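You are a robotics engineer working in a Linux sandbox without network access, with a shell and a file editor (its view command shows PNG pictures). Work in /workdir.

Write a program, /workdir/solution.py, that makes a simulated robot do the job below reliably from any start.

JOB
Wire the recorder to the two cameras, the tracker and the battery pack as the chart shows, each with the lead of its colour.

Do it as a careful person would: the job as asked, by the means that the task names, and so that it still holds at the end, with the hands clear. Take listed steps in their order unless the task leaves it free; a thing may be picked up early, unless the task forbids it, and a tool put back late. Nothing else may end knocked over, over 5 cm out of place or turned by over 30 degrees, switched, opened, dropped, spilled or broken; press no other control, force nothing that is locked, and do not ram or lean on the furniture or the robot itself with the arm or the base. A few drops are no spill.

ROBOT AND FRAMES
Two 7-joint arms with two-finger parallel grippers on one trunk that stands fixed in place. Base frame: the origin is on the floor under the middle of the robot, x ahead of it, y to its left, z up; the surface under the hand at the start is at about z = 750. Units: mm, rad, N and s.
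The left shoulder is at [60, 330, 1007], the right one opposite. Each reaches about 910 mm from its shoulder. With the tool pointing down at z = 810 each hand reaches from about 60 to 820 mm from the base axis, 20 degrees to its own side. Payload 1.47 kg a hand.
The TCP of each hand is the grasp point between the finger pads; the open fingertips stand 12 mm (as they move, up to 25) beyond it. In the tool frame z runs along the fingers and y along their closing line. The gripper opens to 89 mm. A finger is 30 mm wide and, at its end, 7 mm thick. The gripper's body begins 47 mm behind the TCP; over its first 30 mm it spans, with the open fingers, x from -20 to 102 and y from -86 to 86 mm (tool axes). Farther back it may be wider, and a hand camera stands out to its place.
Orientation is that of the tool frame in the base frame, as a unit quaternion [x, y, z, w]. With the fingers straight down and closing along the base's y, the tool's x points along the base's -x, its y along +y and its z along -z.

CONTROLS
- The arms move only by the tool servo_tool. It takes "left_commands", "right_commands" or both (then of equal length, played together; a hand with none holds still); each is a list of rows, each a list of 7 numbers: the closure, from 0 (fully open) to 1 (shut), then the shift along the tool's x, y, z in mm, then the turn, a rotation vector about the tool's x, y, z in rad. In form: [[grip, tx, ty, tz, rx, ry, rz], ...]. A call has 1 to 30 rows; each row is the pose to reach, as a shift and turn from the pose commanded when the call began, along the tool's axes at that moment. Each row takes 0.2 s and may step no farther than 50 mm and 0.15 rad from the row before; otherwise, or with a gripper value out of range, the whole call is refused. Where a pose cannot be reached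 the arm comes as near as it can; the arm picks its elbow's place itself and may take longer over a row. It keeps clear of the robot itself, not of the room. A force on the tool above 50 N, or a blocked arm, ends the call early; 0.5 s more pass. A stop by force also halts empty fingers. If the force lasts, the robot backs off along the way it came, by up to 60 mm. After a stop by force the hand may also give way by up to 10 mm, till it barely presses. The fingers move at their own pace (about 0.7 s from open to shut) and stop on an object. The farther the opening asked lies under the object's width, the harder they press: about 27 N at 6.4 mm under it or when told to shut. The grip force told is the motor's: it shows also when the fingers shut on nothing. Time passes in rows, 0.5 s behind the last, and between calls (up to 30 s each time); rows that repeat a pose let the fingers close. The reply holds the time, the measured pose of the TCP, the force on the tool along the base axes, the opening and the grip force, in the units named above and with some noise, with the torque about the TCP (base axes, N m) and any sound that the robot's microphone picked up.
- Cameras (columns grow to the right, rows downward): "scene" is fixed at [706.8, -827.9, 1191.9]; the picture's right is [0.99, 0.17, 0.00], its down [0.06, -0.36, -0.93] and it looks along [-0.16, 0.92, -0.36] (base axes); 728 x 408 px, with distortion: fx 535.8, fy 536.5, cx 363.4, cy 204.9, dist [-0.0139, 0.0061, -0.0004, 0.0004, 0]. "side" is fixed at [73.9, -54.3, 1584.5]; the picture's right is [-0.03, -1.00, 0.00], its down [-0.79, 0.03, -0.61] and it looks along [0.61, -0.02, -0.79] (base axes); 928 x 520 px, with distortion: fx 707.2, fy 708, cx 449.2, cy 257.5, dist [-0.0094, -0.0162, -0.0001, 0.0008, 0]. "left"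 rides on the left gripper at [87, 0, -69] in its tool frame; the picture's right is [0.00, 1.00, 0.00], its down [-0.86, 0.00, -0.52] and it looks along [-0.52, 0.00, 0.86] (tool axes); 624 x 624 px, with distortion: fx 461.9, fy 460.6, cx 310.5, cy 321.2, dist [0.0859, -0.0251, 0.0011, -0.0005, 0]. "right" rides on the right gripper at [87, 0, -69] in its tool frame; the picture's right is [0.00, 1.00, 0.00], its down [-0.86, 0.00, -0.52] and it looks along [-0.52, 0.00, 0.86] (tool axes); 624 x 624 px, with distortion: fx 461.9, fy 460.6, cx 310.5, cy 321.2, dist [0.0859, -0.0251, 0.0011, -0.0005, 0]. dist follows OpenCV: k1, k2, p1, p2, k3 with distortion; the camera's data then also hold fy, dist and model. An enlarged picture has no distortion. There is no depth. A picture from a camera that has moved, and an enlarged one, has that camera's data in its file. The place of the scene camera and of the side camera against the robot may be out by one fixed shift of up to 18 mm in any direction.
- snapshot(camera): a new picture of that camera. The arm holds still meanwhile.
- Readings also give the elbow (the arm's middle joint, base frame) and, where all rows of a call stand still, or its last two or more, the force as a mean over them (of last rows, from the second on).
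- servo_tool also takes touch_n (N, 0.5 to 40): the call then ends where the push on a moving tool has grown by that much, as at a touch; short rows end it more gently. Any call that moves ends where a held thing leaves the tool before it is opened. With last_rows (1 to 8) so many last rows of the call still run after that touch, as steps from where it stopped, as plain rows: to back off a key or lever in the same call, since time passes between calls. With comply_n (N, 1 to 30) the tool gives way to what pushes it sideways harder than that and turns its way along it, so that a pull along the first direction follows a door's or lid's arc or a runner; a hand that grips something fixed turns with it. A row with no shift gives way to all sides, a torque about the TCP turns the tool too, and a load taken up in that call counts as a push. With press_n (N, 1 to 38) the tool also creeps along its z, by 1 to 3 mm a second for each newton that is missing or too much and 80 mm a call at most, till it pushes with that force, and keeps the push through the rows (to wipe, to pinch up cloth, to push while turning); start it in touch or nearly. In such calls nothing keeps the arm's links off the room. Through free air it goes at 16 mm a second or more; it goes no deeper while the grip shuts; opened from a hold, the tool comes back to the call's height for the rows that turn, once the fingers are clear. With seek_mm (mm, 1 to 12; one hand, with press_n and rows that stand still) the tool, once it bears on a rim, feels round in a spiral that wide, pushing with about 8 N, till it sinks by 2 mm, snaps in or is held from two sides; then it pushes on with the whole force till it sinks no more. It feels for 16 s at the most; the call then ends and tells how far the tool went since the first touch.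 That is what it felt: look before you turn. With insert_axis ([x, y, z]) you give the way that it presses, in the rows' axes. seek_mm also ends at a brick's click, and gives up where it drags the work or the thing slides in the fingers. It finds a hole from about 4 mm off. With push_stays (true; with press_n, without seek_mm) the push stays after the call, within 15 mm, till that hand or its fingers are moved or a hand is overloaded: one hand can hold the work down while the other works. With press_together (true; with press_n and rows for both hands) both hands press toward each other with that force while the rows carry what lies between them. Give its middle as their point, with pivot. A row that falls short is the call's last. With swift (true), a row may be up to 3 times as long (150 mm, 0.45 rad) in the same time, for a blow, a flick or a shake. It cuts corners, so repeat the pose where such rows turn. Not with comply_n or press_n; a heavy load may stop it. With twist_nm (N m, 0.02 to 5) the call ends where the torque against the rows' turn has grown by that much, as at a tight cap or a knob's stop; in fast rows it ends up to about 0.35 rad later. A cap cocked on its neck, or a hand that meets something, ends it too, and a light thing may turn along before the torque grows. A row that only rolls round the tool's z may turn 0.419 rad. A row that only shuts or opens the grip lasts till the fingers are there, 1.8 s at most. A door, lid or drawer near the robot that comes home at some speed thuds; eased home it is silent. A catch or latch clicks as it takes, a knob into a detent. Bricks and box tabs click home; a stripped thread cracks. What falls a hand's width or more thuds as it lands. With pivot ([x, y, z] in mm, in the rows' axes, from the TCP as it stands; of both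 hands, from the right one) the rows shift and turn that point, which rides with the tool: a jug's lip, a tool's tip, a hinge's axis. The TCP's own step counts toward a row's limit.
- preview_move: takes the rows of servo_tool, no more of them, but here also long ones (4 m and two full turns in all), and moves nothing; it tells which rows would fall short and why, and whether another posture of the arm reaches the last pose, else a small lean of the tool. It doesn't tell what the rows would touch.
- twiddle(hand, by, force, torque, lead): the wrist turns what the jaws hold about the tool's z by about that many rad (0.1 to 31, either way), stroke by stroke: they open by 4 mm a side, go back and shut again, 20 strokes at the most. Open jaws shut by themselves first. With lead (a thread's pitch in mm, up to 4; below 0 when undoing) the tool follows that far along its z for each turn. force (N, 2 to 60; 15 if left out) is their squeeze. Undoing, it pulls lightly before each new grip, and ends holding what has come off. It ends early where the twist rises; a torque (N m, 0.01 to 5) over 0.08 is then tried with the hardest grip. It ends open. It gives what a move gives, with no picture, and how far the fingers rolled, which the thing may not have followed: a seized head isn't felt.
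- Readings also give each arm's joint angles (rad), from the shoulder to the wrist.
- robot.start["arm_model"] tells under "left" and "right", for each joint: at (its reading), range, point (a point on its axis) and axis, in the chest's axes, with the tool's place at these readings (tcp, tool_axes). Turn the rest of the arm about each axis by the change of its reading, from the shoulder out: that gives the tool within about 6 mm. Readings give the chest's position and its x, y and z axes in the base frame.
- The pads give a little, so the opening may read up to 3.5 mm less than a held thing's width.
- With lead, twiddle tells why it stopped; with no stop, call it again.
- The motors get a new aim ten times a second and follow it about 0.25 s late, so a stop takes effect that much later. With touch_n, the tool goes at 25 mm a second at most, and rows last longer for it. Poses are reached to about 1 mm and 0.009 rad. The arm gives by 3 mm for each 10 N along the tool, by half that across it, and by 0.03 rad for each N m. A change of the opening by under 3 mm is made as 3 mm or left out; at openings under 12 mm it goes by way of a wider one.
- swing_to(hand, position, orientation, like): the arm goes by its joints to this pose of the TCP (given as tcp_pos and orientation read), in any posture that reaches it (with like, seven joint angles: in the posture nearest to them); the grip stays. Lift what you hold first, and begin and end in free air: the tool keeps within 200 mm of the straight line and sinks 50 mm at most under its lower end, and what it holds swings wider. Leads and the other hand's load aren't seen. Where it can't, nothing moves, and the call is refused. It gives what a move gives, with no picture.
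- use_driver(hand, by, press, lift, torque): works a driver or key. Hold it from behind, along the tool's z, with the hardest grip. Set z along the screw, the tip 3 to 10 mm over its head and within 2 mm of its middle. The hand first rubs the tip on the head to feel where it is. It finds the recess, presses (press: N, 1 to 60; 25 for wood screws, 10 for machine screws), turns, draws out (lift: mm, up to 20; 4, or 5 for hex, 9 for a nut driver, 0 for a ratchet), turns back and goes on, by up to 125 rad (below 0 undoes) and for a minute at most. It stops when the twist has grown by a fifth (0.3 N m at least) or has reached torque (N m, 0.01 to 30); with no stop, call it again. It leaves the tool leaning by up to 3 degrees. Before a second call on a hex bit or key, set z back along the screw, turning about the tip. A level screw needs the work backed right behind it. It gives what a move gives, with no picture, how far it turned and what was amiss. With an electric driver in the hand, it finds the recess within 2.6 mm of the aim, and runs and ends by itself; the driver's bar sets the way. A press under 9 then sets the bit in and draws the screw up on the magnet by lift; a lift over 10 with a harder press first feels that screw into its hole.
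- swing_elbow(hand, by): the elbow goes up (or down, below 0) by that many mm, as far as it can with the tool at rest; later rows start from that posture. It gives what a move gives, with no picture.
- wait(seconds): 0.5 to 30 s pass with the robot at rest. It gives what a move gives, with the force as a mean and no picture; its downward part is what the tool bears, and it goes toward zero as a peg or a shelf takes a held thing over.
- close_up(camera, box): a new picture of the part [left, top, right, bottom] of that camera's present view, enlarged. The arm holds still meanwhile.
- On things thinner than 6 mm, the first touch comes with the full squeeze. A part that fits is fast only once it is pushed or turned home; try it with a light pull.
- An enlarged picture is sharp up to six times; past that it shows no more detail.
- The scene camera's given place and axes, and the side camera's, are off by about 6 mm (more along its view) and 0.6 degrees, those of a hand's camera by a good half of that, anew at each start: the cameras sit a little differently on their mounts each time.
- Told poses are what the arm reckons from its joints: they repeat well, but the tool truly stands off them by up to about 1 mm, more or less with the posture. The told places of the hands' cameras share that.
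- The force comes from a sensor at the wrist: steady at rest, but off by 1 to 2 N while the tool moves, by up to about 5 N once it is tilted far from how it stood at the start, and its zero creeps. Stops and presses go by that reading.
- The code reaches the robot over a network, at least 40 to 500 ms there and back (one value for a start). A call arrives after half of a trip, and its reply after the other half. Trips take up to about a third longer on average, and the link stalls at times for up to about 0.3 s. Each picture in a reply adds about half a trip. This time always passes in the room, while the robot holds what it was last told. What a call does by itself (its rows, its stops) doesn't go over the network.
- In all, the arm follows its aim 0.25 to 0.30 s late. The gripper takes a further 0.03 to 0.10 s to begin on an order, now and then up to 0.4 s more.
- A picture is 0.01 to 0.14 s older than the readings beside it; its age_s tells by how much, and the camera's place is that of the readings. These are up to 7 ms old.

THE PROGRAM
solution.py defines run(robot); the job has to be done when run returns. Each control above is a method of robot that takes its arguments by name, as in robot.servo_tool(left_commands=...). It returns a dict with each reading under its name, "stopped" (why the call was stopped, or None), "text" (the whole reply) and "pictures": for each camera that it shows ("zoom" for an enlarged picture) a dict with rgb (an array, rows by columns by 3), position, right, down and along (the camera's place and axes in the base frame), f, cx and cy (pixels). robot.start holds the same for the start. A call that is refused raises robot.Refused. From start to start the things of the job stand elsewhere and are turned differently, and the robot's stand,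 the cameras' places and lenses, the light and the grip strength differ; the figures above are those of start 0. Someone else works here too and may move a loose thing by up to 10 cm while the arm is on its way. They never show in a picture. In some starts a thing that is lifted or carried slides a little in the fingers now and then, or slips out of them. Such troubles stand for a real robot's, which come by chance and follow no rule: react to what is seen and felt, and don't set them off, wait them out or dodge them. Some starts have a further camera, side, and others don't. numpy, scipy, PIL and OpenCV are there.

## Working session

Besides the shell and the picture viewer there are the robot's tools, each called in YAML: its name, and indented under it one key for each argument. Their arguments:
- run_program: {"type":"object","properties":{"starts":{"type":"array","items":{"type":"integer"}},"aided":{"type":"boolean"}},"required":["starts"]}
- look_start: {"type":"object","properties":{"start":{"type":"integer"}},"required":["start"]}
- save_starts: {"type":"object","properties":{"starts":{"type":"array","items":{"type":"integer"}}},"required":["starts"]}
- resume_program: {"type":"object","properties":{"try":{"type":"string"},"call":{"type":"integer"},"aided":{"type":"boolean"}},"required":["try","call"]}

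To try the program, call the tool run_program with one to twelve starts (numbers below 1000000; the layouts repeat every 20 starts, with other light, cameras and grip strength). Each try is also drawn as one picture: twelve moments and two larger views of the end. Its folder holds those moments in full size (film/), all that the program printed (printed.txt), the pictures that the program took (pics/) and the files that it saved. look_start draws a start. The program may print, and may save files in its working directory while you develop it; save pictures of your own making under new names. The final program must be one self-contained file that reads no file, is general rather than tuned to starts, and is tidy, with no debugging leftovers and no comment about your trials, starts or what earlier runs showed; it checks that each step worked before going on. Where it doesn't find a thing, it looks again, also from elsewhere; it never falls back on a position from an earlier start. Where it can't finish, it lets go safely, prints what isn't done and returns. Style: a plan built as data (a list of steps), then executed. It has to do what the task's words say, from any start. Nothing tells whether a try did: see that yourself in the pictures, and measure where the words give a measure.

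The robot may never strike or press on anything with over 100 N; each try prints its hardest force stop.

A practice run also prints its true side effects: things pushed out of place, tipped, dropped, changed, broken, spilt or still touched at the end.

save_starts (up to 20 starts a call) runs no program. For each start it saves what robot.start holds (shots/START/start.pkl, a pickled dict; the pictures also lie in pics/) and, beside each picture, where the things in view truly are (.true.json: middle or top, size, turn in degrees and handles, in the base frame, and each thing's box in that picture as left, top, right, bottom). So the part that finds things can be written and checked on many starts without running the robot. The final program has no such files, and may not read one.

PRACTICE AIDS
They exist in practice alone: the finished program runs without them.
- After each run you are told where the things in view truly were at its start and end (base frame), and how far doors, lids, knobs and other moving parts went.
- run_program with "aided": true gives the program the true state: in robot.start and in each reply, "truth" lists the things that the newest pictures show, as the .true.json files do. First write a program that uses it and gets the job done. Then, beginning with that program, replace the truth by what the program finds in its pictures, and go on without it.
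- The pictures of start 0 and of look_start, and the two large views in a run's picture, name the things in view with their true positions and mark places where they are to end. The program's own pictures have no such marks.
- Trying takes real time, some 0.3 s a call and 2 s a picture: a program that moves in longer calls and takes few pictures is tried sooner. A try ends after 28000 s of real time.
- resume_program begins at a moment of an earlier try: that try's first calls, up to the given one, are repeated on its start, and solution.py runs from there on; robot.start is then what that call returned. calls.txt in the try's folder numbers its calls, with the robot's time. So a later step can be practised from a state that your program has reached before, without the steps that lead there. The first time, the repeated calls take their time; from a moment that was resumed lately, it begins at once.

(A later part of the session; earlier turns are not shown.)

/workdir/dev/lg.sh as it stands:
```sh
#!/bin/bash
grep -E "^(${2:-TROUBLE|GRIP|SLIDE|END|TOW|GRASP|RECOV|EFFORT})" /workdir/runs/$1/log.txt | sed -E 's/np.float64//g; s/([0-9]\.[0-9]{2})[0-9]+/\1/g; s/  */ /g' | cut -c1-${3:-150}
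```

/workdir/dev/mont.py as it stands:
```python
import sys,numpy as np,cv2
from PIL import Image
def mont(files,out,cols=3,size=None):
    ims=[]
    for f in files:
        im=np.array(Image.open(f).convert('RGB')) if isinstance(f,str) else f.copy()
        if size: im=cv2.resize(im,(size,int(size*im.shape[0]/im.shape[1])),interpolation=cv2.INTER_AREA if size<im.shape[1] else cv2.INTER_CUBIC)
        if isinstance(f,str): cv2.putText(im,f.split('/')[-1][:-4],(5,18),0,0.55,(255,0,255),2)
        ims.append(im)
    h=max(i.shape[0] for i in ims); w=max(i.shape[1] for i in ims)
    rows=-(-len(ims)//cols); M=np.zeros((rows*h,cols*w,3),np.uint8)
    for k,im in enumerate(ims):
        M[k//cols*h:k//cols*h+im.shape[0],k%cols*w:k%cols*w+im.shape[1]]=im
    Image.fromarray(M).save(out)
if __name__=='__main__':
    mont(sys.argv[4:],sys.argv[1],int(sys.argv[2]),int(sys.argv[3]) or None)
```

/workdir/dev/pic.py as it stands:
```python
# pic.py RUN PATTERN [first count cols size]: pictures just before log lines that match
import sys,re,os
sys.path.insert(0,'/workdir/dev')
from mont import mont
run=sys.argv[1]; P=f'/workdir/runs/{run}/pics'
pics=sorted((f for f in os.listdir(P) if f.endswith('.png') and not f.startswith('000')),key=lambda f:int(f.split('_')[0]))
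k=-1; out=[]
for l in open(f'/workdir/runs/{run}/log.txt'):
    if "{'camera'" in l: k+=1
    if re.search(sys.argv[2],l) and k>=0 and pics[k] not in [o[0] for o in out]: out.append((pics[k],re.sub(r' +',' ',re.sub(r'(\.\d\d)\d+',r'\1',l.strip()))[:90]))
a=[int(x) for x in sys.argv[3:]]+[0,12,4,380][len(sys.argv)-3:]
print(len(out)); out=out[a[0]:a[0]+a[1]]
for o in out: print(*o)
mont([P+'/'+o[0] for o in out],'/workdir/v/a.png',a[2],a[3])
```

View /workdir/v/a.png

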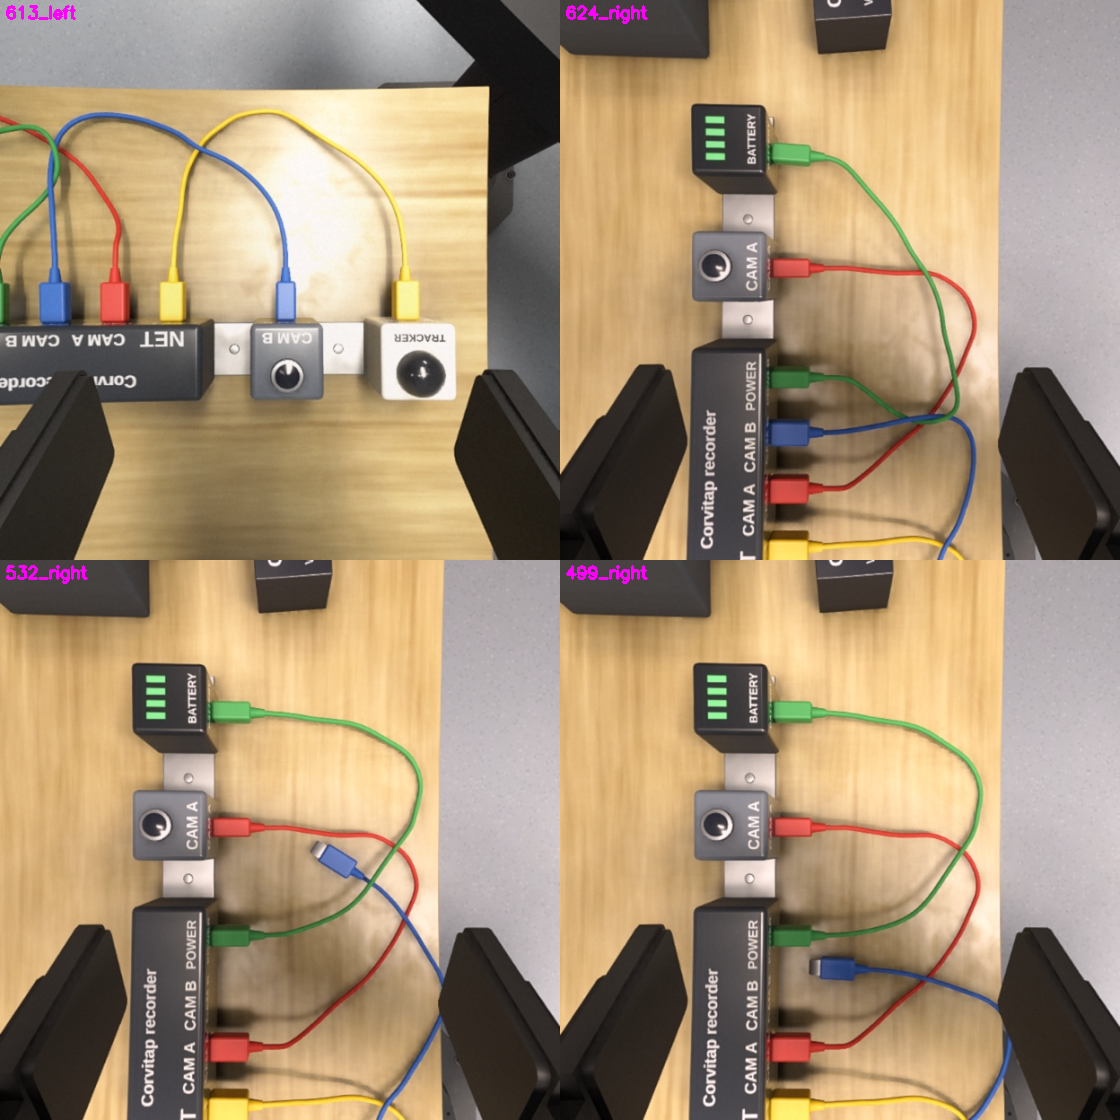

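```bash
cd /workdir; dev/lg.sh 034_start60 'STEP (lay|plug)|FAULT|TROUBLE|END|PUT|DRAG|SEEN|GRIP|SLIDE|HANG' 120 | awk '/FAULT/{f=1} f' | tail -108 | head -100
```

```text
STEP plug it into the recorder NET socket
SLIDE right [-0.98 -0.27 -1.28 -5.16 0.91] 0.12 taken
END True True [164.52 15.27 35.53] [-0.48 5.59 -4.4 ]
STEP lay the red lead ready
DRAG left [61.48 62.79 5.5 ] [ 0. 70. 0.] [42.5 62.5 29.7] 32
SEEN red USB-A False [ 62.67 134.21 5.5 ] [-178. -0. 0.] 0.08
GRIP left USB-A 17.3 [ 20.18 -0. -20.41] -1.9 0.1 [ 0. -0.26 0.02]
SEEN red USB-C False [312.7 120.82 5. ] [-6. -0. 0.] 0.06
SEEN red USB-C False [312.52 120.88 5. ] [-6. -0. 0.] 0.06
GRIP right USB-C 14.1 [-19.43 0. -20.91] -0.4 0.14 [180. -0.26 0. ]
STEP plug it into the recorder CAM A socket
SLIDE left [-1.84 -0.59 -0.2 0.06 0.07] 0.12 
END True True [204.66 9.77 35.98] [-3.11 2.41 2.3 ]
STEP plug it into the camera A socket
SLIDE right [-0.84 -0.18 -0.32 -2.88 0.29] 0.11 
END False False [365.09 -1.71 34.65] [-0.42 0.14 -0.5 ]
END False False [364.76 -3.25 32.47] [-0. -0.57 -0.1 ]
END False False [365.59 -2.52 36.9 ] [ 0.07 0.21 -0.3 ]
END False False [368.28 -2.67 34. ] [-0.28 -0.14 0.1 ]
END True True [363.93 7.55 36.22] [ 3.97 4.94 -1.1 ]
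STEP lay the blue lead ready
DRAG left [149.59 188.58 5.5 ] [ -0. -55. 0.] [150.04 188.86 29.7 ] 30
SEEN blue USB-A False [149.7 135.54 5.5 ] [-3. -0. 0.] 0.07
GRIP right USB-A 17.3 [-20.11 -0. -20.61] -0.3 0.13 [180. 0.31 0.14]
HANG right ((0.10), -10) [ 88.94 102.84 440. ] [170.08 0.6 -14.99]
SEEN blue USB-C False [ 71.49 128.45 5. ] [164. -0. 0.] 0.10
SEEN blue USB-C False [ 71.66 128.42 5. ] [164. -0. 0.] 0.10
GRIP left USB-C 14.1 [ 20.06 0. -20.61] -1.6 0.31 [0. 0.04 0.16]
FAULT ['carry', 0, 'l']
TROUBLE the blue plug slipped out of the left hand
HANG right ((0.10), -10) [ 88.94 102.84 440. ] [170.08 0.6 -14.99]
SEEN blue USB-C False [ 71.42 104.46 5. ] [164. -0. 0.] 0.12
SEEN blue USB-C False [ 71.62 104.61 5. ] [164. -0. 0.] 0.10
GRIP left USB-C 14.4 [ 19.91 0. -21.29] -1.1 0.27 [-0. 8.32 -3.78]
STEP plug it into the camera B socket
SLIDE left [-0.86 -1.1 -1.1 -2.88 -0.55] 0.19 
PUT left 0 (0, 0) [ 85. -50.91 25.7 ]
SEEN blue USB-C True [ 80.32 -51.08 8.56] [123. 7. -9.] 0.10
SEEN blue USB-C True [ 79.91 -50.19 7. ] [123. -0. 0.] 0.10
PUT left 50 (40, 40) [ 53.58 -84.91 30. ]
SEEN blue USB-C True [ 33.46 -102.41 7.52] [162. -1. -8.] 0.11
SEEN blue USB-C True [ 33.26 -102.11 7. ] [164. -0. 0.] 0.11
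PUT left -50 (0, 0) [ 32.86 -120.47 30. ]
SEEN blue USB-C True [ 35.21 -99.68 7. ] [163. -0. 0.] 0.09
TROUBLE the blue plug stays on its side
PUT right 0 (0, 0) [299.89 115. 25.7 ]
PUT left 50 (-20, 0) [ 10.49 109.15 30. ]
STEP lay the green lead ready
SEEN green barrel False [ 52.33 178.26 6.5 ] [178. -0. 0.] 0.08
GRIP left barrel 13.1 [ 20.07 0. -19.03] -1.5 0.1 [ 0. -0.01 -0.26]
SEEN green barrel False [267.97 159.42 6.5 ] [ 4. -0. 0.] 0.07
SEEN green barrel False [267.99 159.09 6.5 ] [ 4. -0. 0.] 0.07
GRIP right barrel 13.1 [-20.32 -0. -18.75] -0.8 0.14 [180. 0.21 0.08]
STEP plug it into the recorder POWER socket
SLIDE left [-0.72 -0.64 -0.6 0.39 0.57] 0.09 
END True True [284.13 10.56 35.6 ] [-2.9 1.21 -0.2 ]
STEP plug it into the battery socket
SLIDE right [-0.71 -0.16 -0.67 -3.4 -0.02] 0.11 
END True True [449.19 11.04 36.23] [ 1.5 5.72 -3.1 ]
STEP lay the blue lead ready
DRAG left [ 1.25 86.67 5. ] [77.94 45. 0. ] [42.5 99.5 25.7] 24
SEEN blue USB-C False [ 79.05 144.52 5. ] [-179. -0. 0.] 0.11
GRIP left USB-C 14.1 [ 20.31 -0. -20.35] -1.7 0.31 [ 0. -0.09 0.21]
SEEN blue USB-A False [334.82 126.61 5.5 ] [-21. -0. 0.] 0.09
SEEN blue USB-A False [334.94 126.96 5.5 ] [-22. -0. 0.] 0.10
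GRIP right USB-A 16.7 [-19.89 0. -20.31] -3.5 0.31 [180. 0.03 0.16]
STEP plug it into the camera B socket
SLIDE left [-2.05 -0.62 -0.72 -3. -0.44] 0.16 
END True True [84.26 6.53 36.11] [-0.92 2.34 2.5 ]
STEP plug it into the recorder CAM B socket
SLIDE right [ -0.9 -0.14 -1.84 -12.1 -2.92] 0.11 taken
END False False [244.99 -0.09 36.72] [ 0.14 0.14 -0.1 ]
END False False [244.98 -1.89 34.06] [-0.07 0.07 -0.2 ]
END False False [245.09 1.33 35.97] [-0. -0.28 -0.6 ]
END False False [245.72 -1.85 34.57] [-0. -0.28 -0.1 ]
END False False [243.21 1.04 36.33] [-0. -0.14 -0.4 ]
END False False [244.05 -1.75 32.66] [-0. -0.14 -0.2 ]
END False False [244.07 2.31 36.6 ] [ 0.21 -0.35 -2.6 ]
END False False [247.15 -2.24 33.16] [ 0. 0.14 -0.2 ]
END False False [243.36 -1.93 33.97] [-0.07 -0.07 0. ]
END False False [245.53 -1.39 37.06] [0.35 0.07 0.3 ]
END False False [244.17 4.75 36.47] [ 2.77 5.86 -6.1 ]
PUT right 0 (0, 0) [245. -54.99 25.7 ]
SEEN blue USB-A False [246.13 -49.94 5.5 ] [90. -0. 0.] 0.09
GRIP right USB-A 17.3 [-19.56 -0. -25.36] -3.7 0.34 [180. -7.92 0.1 ]
SLIDE right [ 0.15 -0.37 -2.25 -15.91 0.11] 0.1 taken
PUT right 0 (0, 0) [245. -54.1 25.7]
SEEN blue USB-A False [245.95 -49.61 5.5 ] [90. -0. 0.] 0.09
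GRIP right USB-A 17.3 [-20. -0. -25.15] -3.8 0.36 [180. -8.25 0.45]
SLIDE right [ -0.01 -0.41 -2.43 -16.95 -0.01] 0.1 taken
TROUBLE the plug did not go into the recorder CAM B socket
PUT right 0 (0, 0) [245. -54.78 25.7 ]
STEP lay the blue lead ready
SEEN blue USB-A False [246.4 -49.98 5.5 ] [89. -0. 0.] 0.10
GRIP right USB-A 17.3 [-19.65 -0. -25.53] -3.6 0.36 [180. -8.05 0.33]
STEP plug it into its socket
SLIDE right [ -0.09 -0.38 -2.44 -17.07 0.03] 0.09 taken
PUT right 0 (0, 0) [245. -54.51 25.7 ]
SEEN blue USB-A False [245.88 -49.96 5.5 ] [90. -0. 0.] 0.10
GRIP right USB-A 17.3 [-19.31 0. -25.01] -4.3 0.36 [180. -7.89 0.43]
```

```bash
cd /workdir; dev/lg.sh 034_start60 'STEP (lay|plug)|FAULT|TROUBLE|END|PUT|DRAG|SEEN|GRIP|SLIDE|HANG' 120 | tail -8; python3 dev/pic.py 034_start60 'SEEN blue USB-A False .24|SLIDE right.*-1[2-7]\.|GRIP right USB-A 17.3 .*-25\.' 0 12 4 360
```

```text
PUT right 0 (0, 20) [236.65 -72.5 25.7 ]
SEEN blue USB-A False [237.69 -69.63 5.5 ] [90. -0. 0.] 0.11
GRIP right USB-A 17.3 [-20.43 -0. -19.93] -4.6 0.36 [180. 0.26 0.02]
PUT right 0 (0, 0) [237.74 -75.56 25.7 ]
SEEN blue USB-A False [238.85 -70.77 5.5 ] [91. -0. 0.] 0.11
GRIP right USB-A 16.7 [-19.79 -0. -20.72] -4.7 0.36 [180. 0.03 -0.51]
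SLIDE right [ -1.22 -0.29 -2.39 -15.68 1.3 ] 0.1 taken
END True True [244.13 10.77 36.57] [ 2.06 5.72 -3.3 ]
13
814_zoom.png SLIDE right [ -0.9 -0.14 -1.84 -12.1 -2.92] 0.11 taken
973_right.png SEEN blue USB-A False [246.13 -49.94 5.5 ] [90. -0. 0.] 0.09
981_zoom.png GRIP right USB-A 17.3 [-19.56 -0. -25.36] -3.7 0.34 [180. -7.92 0.1 ]
983_zoom.png SLIDE right [ 0.15 -0.37 -2.25 -15.91 0.11] 0.1 taken
993_right.png SEEN blue USB-A False [245.95 -49.61 5.5 ] [90. -0. 0.] 0.09
1000_zoom.png GRIP right USB-A 17.3 [-20. -0. -25.15] -3.8 0.36 [180. -8.25 0.45]
1002_zoom.png SLIDE right [ -0.01 -0.41 -2.43 -16.95 -0.01] 0.1 taken
1036_right.png SEEN blue USB-A False [246.4 -49.98 5.5 ] [89. -0. 0.] 0.10
1043_zoom.png GRIP right USB-A 17.3 [-19.65 -0. -25.53] -3.6 0.36 [180. -8.05 0.33]
1047_zoom.png SLIDE right [ -0.09 -0.38 -2.44 -17.07 0.03] 0.09 taken
1057_right.png SEEN blue USB-A False [245.88 -49.96 5.5 ] [90. -0. 0.] 0.10
1065_zoom.png GRIP right USB-A 17.3 [-19.31 0. -25.01] -4.3 0.36 [180. -7.89 0.43]
```

View /workdir/v/a.png

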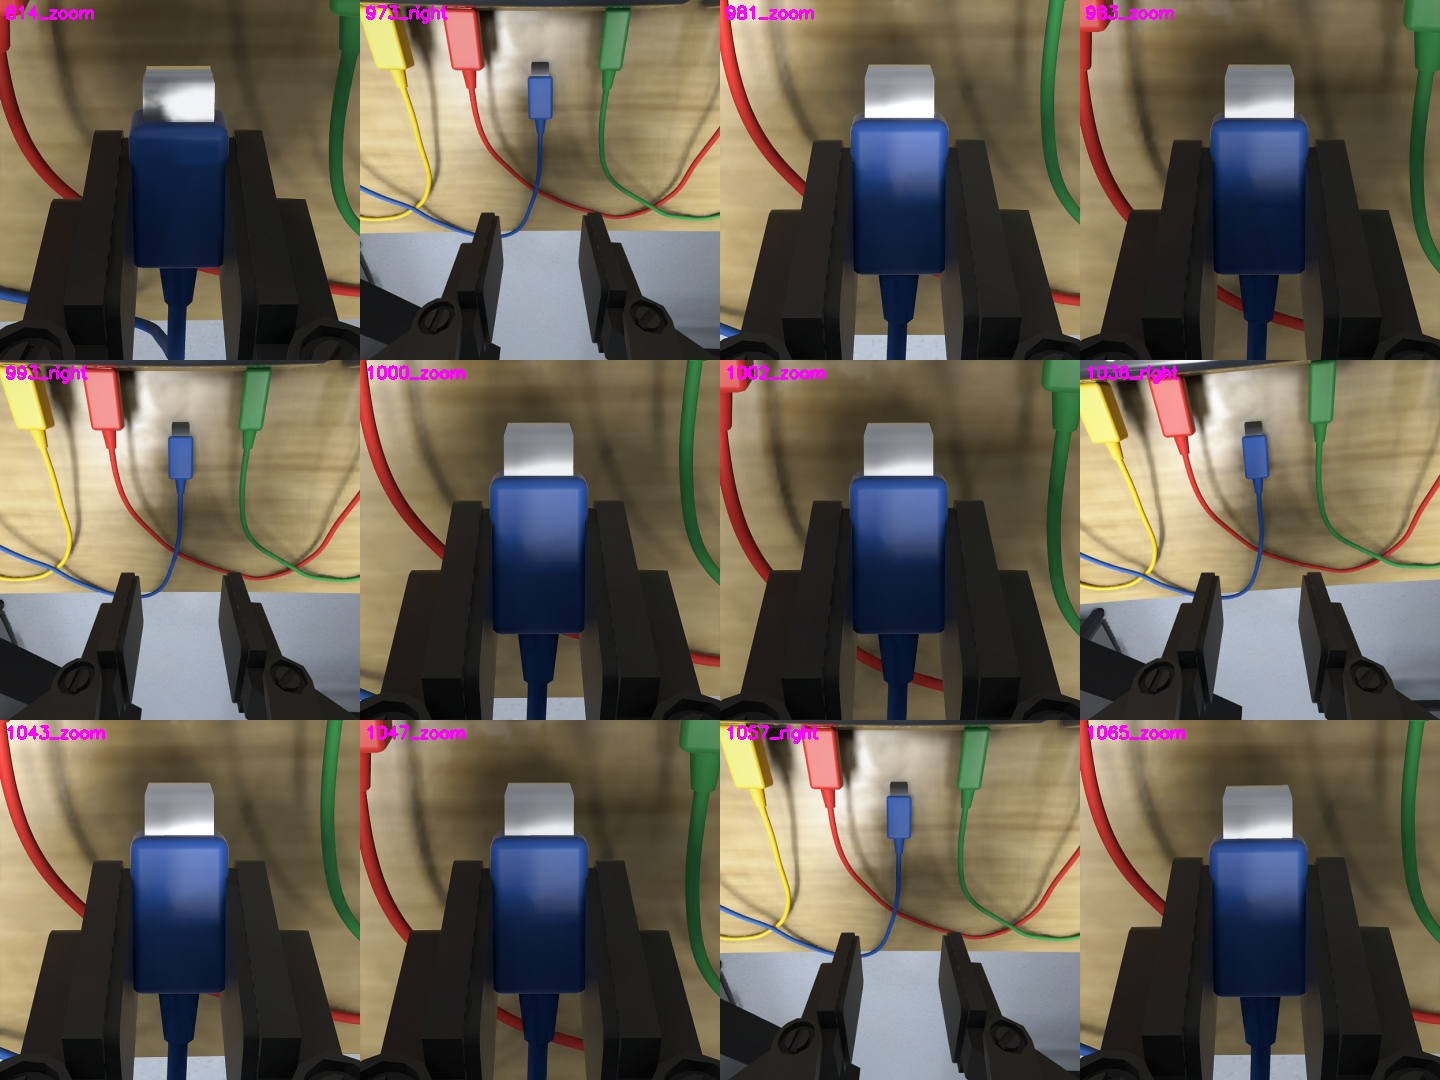

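```bash
cd /workdir; ls; wc -l src/*; cat dev/build.sh
```

```text
__pycache__
dev
pics
runs
shots
solution.py
src
start0
v
  162 src/10_base.py
  140 src/20_rail.py
  292 src/30_leads.py
  133 src/40_grasp.py
  172 src/50_arms.py
  133 src/60_bench.py
  199 src/70_plugs.py
  342 src/80_job.py
 1573 total
#!/bin/bash
cd /workdir
if [ "$1" = final ]; then cat src/[0-8]*.py | grep -v '#dev$' > solution.py
else cat src/[0-8]*.py $@ dev/dbg.py > solution.py; fi
python3 -m py_compile solution.py
```

```bash
cd /workdir; cat src/70_plugs.py
```

```text
# ---------------------------------------------------------------- handling single plugs

SEARCH = [(0, 0), (0, -1.5), (0, 1.5), (1.5, 0), (-1.5, 0), (0, -3), (0, 3),
          (1.5, -1.5), (-1.5, -1.5), (1.5, 1.5), (-1.5, 1.5)]
FEED, GIVE, SAG = 2.5, 0.2, 0.8
FACE_PUSH, HARDEST_PUSH = 12, 21
TIPPING, BACK_OFF = 50, 25


class Fingers:
    """Takes plugs up, puts them down and pushes them home. Held plugs are kept in the hand's frame."""

    def __init__(self, arms, bench):
        self.arms, self.bench = arms, bench
        self.offsets = {hand: [SAG * UP] for hand in HANDS}

    def close_on(self, hand, grasp):
        """Lower the fingers along their own line into a grasp and shut them, unless something is in the way."""
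        arms = self.arms
        LOG('GRASP', grasp.place.origin, angles_of(grasp.place.axes), grasp.opening, grasp.cost)  #dev
        arms.jaws(hand, grasp.opening)
        arms.move({hand: grasp.place * pose(75 * UP)})
        for height, step in ((5, 5), (5, 3), (0, 2)):
            goal = grasp.place * pose(height * UP)
            if np.linalg.norm(arms.place(hand).origin - goal.origin) > 2:
                arms.try_move({hand: goal}, step=step, touch_n=5)
        lacking = grasp.place.origin - arms.place(hand).origin
        if np.linalg.norm(lacking) > 4.5:
            return False
        if np.linalg.norm(lacking) > 1:
            arms.shift(hand, lacking)
        arms.jaws(hand, 0)
        return True

    def let_go(self, hand, margin=9):
        arms = self.arms
        arms.jaws(hand, arms.width(hand) + margin)
        arms.shift(hand, BACK_OFF * arms.place(hand).axes[:, 2])
        arms.shift(hand, 50 * UP)

    def pick(self, hand, plug, grasp, backwards):
        """Grip a plug and lift it, if the fingers close to its width."""
        arms = self.arms
        if not self.close_on(hand, grasp):
            self.let_go(hand, 0)
            return False
        kind, width = plug.kind, arms.width(hand)
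        lying = arms.place(hand).inverse() * plug.frame
        frame = pose(lying.origin * [1, 0, 1], 180 * backwards, *angles_of(lying.axes)[1:])
        plug = Plug(plug.colour, kind, frame, abs(width - kind.height) < abs(width - kind.width))
        if abs(width - plug.across) > 1.4:
            self.let_go(hand)
            return False
        arms.held[hand] = plug
        arms.move({hand: arms.place(hand) * pose(75 * UP)}, step=20)
        return True

    def sits_well(self, hand):
        """Whether a picture shows the lifted plug where it should be."""
        plug = self.arms.held[hand]
        seen = fit_outline(self.arms.look_in_hand(hand, plug.middle), plug, [6, 1, 0, 0, 0, 1], held=True)
        along = plug.frame.into(seen.frame.origin)[0]
        LOG('GRIP', hand, plug.kind.name, self.arms.width(hand), plug.frame.origin, round(along, 1), round(seen.misfit, 2), angles_of(plug.frame.axes))  #dev
        return abs(along) < 4 and seen.misfit < 0.38

    def take(self, hand, plug, backwards):
        """Find a plug from close by and lift it; one that is on its side or sits badly is set down and taken anew."""
        for attempt in range(5):
            plug, grasp = self.bench.look_at_plug(hand, plug, backwards)
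            if grasp is None:
                raise Trouble(f"there is no room to grip the {plug.colour} plug")
            if self.pick(hand, plug, grasp, backwards):
                on_side = self.arms.held[hand].on_side
                if not on_side and (self.sits_well(hand) or attempt > 1):
                    return
                if on_side and attempt > 1:
                    raise Trouble(f"the {plug.colour} plug stays on its side")
                tipping = -TIPPING if angles_of(plug.frame.axes)[2] < -10 else TIPPING
                plug = self.put_down(hand, plug.frame.origin, plug.heading, tipping * (-1) ** attempt)
            elif attempt and grasp.cost >= CROWDED:
                break
        raise Trouble(f"the {plug.colour} plug could not be gripped")

    def put_down(self, hand, spot, heading, tipping=TIPPING):
        """Set the held plug down near a spot, tipped over if it is on its side; gives it as it should then lie."""
        arms, plug = self.arms, self.arms.held[hand]
        level = pose(plug.frame.origin, plug.heading)
        ways = toward(90 if spot[1] > 0 else -90), toward(arms.inward(hand, spot))
        distances = sorted(itertools.product(range(-40, 140, 20), range(0, 100, 20)), key=np.linalg.norm)
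        for roll, distance in itertools.product((tipping, -tipping) if plug.on_side else (0,), distances):
            lying = pose(spot + np.dot(distance, ways), heading)
            place = lying * pose((0, 0, 0), 0, 0, roll) * level.inverse()
            place.origin[2] += HOVER - place.out(hand_shape(plug.across + 9))[:, 2].min()
            room = min(self.bench.room_for(place * pose(back * UP), plug.across + 9) for back in (0, BACK_OFF))
            if arms.spare_reach(hand, place) > 0 and room > LEAST_ROOM:
                break
        else:
            raise Trouble(f"there is no room to put the {plug.colour} plug down")
        LOG('PUT', hand, roll, distance, place.origin)  #dev
        arms.move({hand: pose(70 * UP) * place}, step=25)
        arms.move({hand: pose(20 * UP) * place}, step=15)
        arms.try_move({hand: place}, step=4, touch_n=4)
        self.let_go(hand)
        return Plug(plug.colour, plug.kind, lying)

    def follow_slide(self, hand):
        """Where a picture shows that the held plug has slid or tilted, note it; tell whether the picture is plain."""
        plug = self.arms.held[hand]
        seen = fit_outline(self.arms.look_in_hand(hand, plug.middle), plug, [3, 1, 1, 8, 8, 1], held=True)
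        lean = angles_of(seen.frame.axes)[1:]
        change = np.r_[seen.tip - plug.tip, lean - angles_of(plug.frame.axes)[1:]]
        LOG('SLIDE', hand, change, round(seen.misfit, 2), 'taken' * bool((abs(change) > [3, 9, 1.5, 3.5, 3]).any()))  #dev
        if (abs(change) > [3, 9, 1.5, 3.5, 3]).any():
            self.arms.held[hand] = plug.at(pose(seen.frame.origin * [1, 0, 1], plug.heading, *lean))
        return seen.misfit < 0.4

    def place_at(self, hand, socket, gap):
        """The hand's place that has the held plug's nose so far before the socket; a round one may roll."""
        plug = self.arms.held[hand]
        for roll in (0, -6, -12, -18, -24) if socket.kind is BARREL else (0,):
            turned = pose((socket.u, 0, SOCKET_Z), 90, 0, roll) * plug.frame.inverse()
            if self.arms.spare_reach(hand, turned) > 5:
                break
        return pose((0, -plug.kind.nose - gap, 0)) * turned

    def push_in(self, hand, aim):
        """Feed the held plug along the line of the aim, giving way to the side, and tell whether it is fast.

        A light pull tries it. A plug that is fast is then eased of all load; any other is drawn back till free."""
        arms, tip = self.arms, self.arms.held[hand].tip
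        zero, at = arms.force(hand), arms.place(hand).out(tip)
        force, met = np.zeros(3), None
        for _ in range(30):
            if met is None:
                last_free, sent = at, np.zeros(3)
            by = (0.6 * (aim - at) if met is None else GIVE * force) * [1, 0, 1] + [0, FEED, 0]
            arms.shift(hand, by)
            sent, at, force = sent + by, arms.place(hand).out(tip), arms.force(hand) - zero
            LOG('PUSH', at, force)  #dev
            snapped = "snap" in arms.reading["text"]
            if met is None and -force[1] > 2.5:
                met = at[1]
            if snapped or met is not None and -force[1] > (FACE_PUSH if at[1] < met + 1 else HARDEST_PUSH):
                break
        arms.shift(hand, at - last_free - sent - [0, 4, 0])
        snapped = snapped or "snap" in arms.reading["text"]
        fast = snapped and at[1] - arms.place(hand).out(tip)[1] < 1.8
        LOG('END', snapped, fast, arms.place(hand).out(tip), arms.force(hand) - zero)  #dev
        if not fast:
            arms.shift(hand, (0, last_free[1] - at[1] - 8, 0), step=6)
        for _ in range(5):
            force = arms.force(hand) - zero
            if fast and np.linalg.norm(force) > 2:
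                arms.shift(hand, force * [GIVE, 3 * GIVE, GIVE])
            elif not fast and force[1] > 4:
                arms.shift(hand, (0, -5, 0), step=3)
        return fast

    def find_socket(self, hand, socket, fussy):
        """Bring the held plug before its socket; try it at the offset that others went in at, and round about.

        A plug that was gripped aslant may have been rolled square by the pads, so each roll is tried."""
        arms = self.arms
        arms.move({hand: pose((0, 0, 35)) * self.place_at(hand, socket, 24)}, step=25)
        if not self.follow_slide(hand) and fussy:
            return False
        plug = arms.held[hand]
        home = self.place_at(hand, socket, -plug.kind.nose)
        if abs(angles_of(home.axes)[1]) > 22 or self.bench.room_for(home, plug.across) < 0.5:
            return False
        middle = np.array([socket.u, 0, SOCKET_Z])
        aim = middle + np.mean(self.offsets[hand], axis=0)
        heading, pitch, roll = angles_of(plug.frame.axes)
        rolls = np.linspace(roll, 0, 1 + int(abs(roll) / 3.5) * (socket.kind is not BARREL))
        for (du, dz), roll in itertools.islice(itertools.product(SEARCH, rolls), len(SEARCH)):
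            arms.held[hand] = plug.at(pose(plug.frame.origin, heading, pitch, roll))
            if not arms.try_move({hand: self.place_at(hand, socket, 14)}, step=12):
                arms.move({hand: self.place_at(hand, socket, 14)}, step=12)
            if self.push_in(hand, aim + [du, 0, dz]):
                self.offsets[hand].append(arms.place(hand).out(plug.tip) - middle)
                return True
        return False

    def put_before(self, hand, socket):
        return self.put_down(hand, np.array([socket.u, -socket.kind.nose - 25, 0]), 90)

    def plug_in(self, hand, socket):
        """Push the held plug home; if it has shifted too much for that, set it down and grip it anew."""
        for attempt in range(3):
            if attempt:
                backwards = abs(self.arms.held[hand].heading) > 90
                self.take(hand, self.put_before(hand, socket), backwards)
            if self.find_socket(hand, socket, fussy=not attempt):
                self.bench.seated.add(socket)
                self.let_go(hand)
                self.arms.park(hand)
                return
        raise Trouble(f"the plug did not go into the {socket.name} socket")
```

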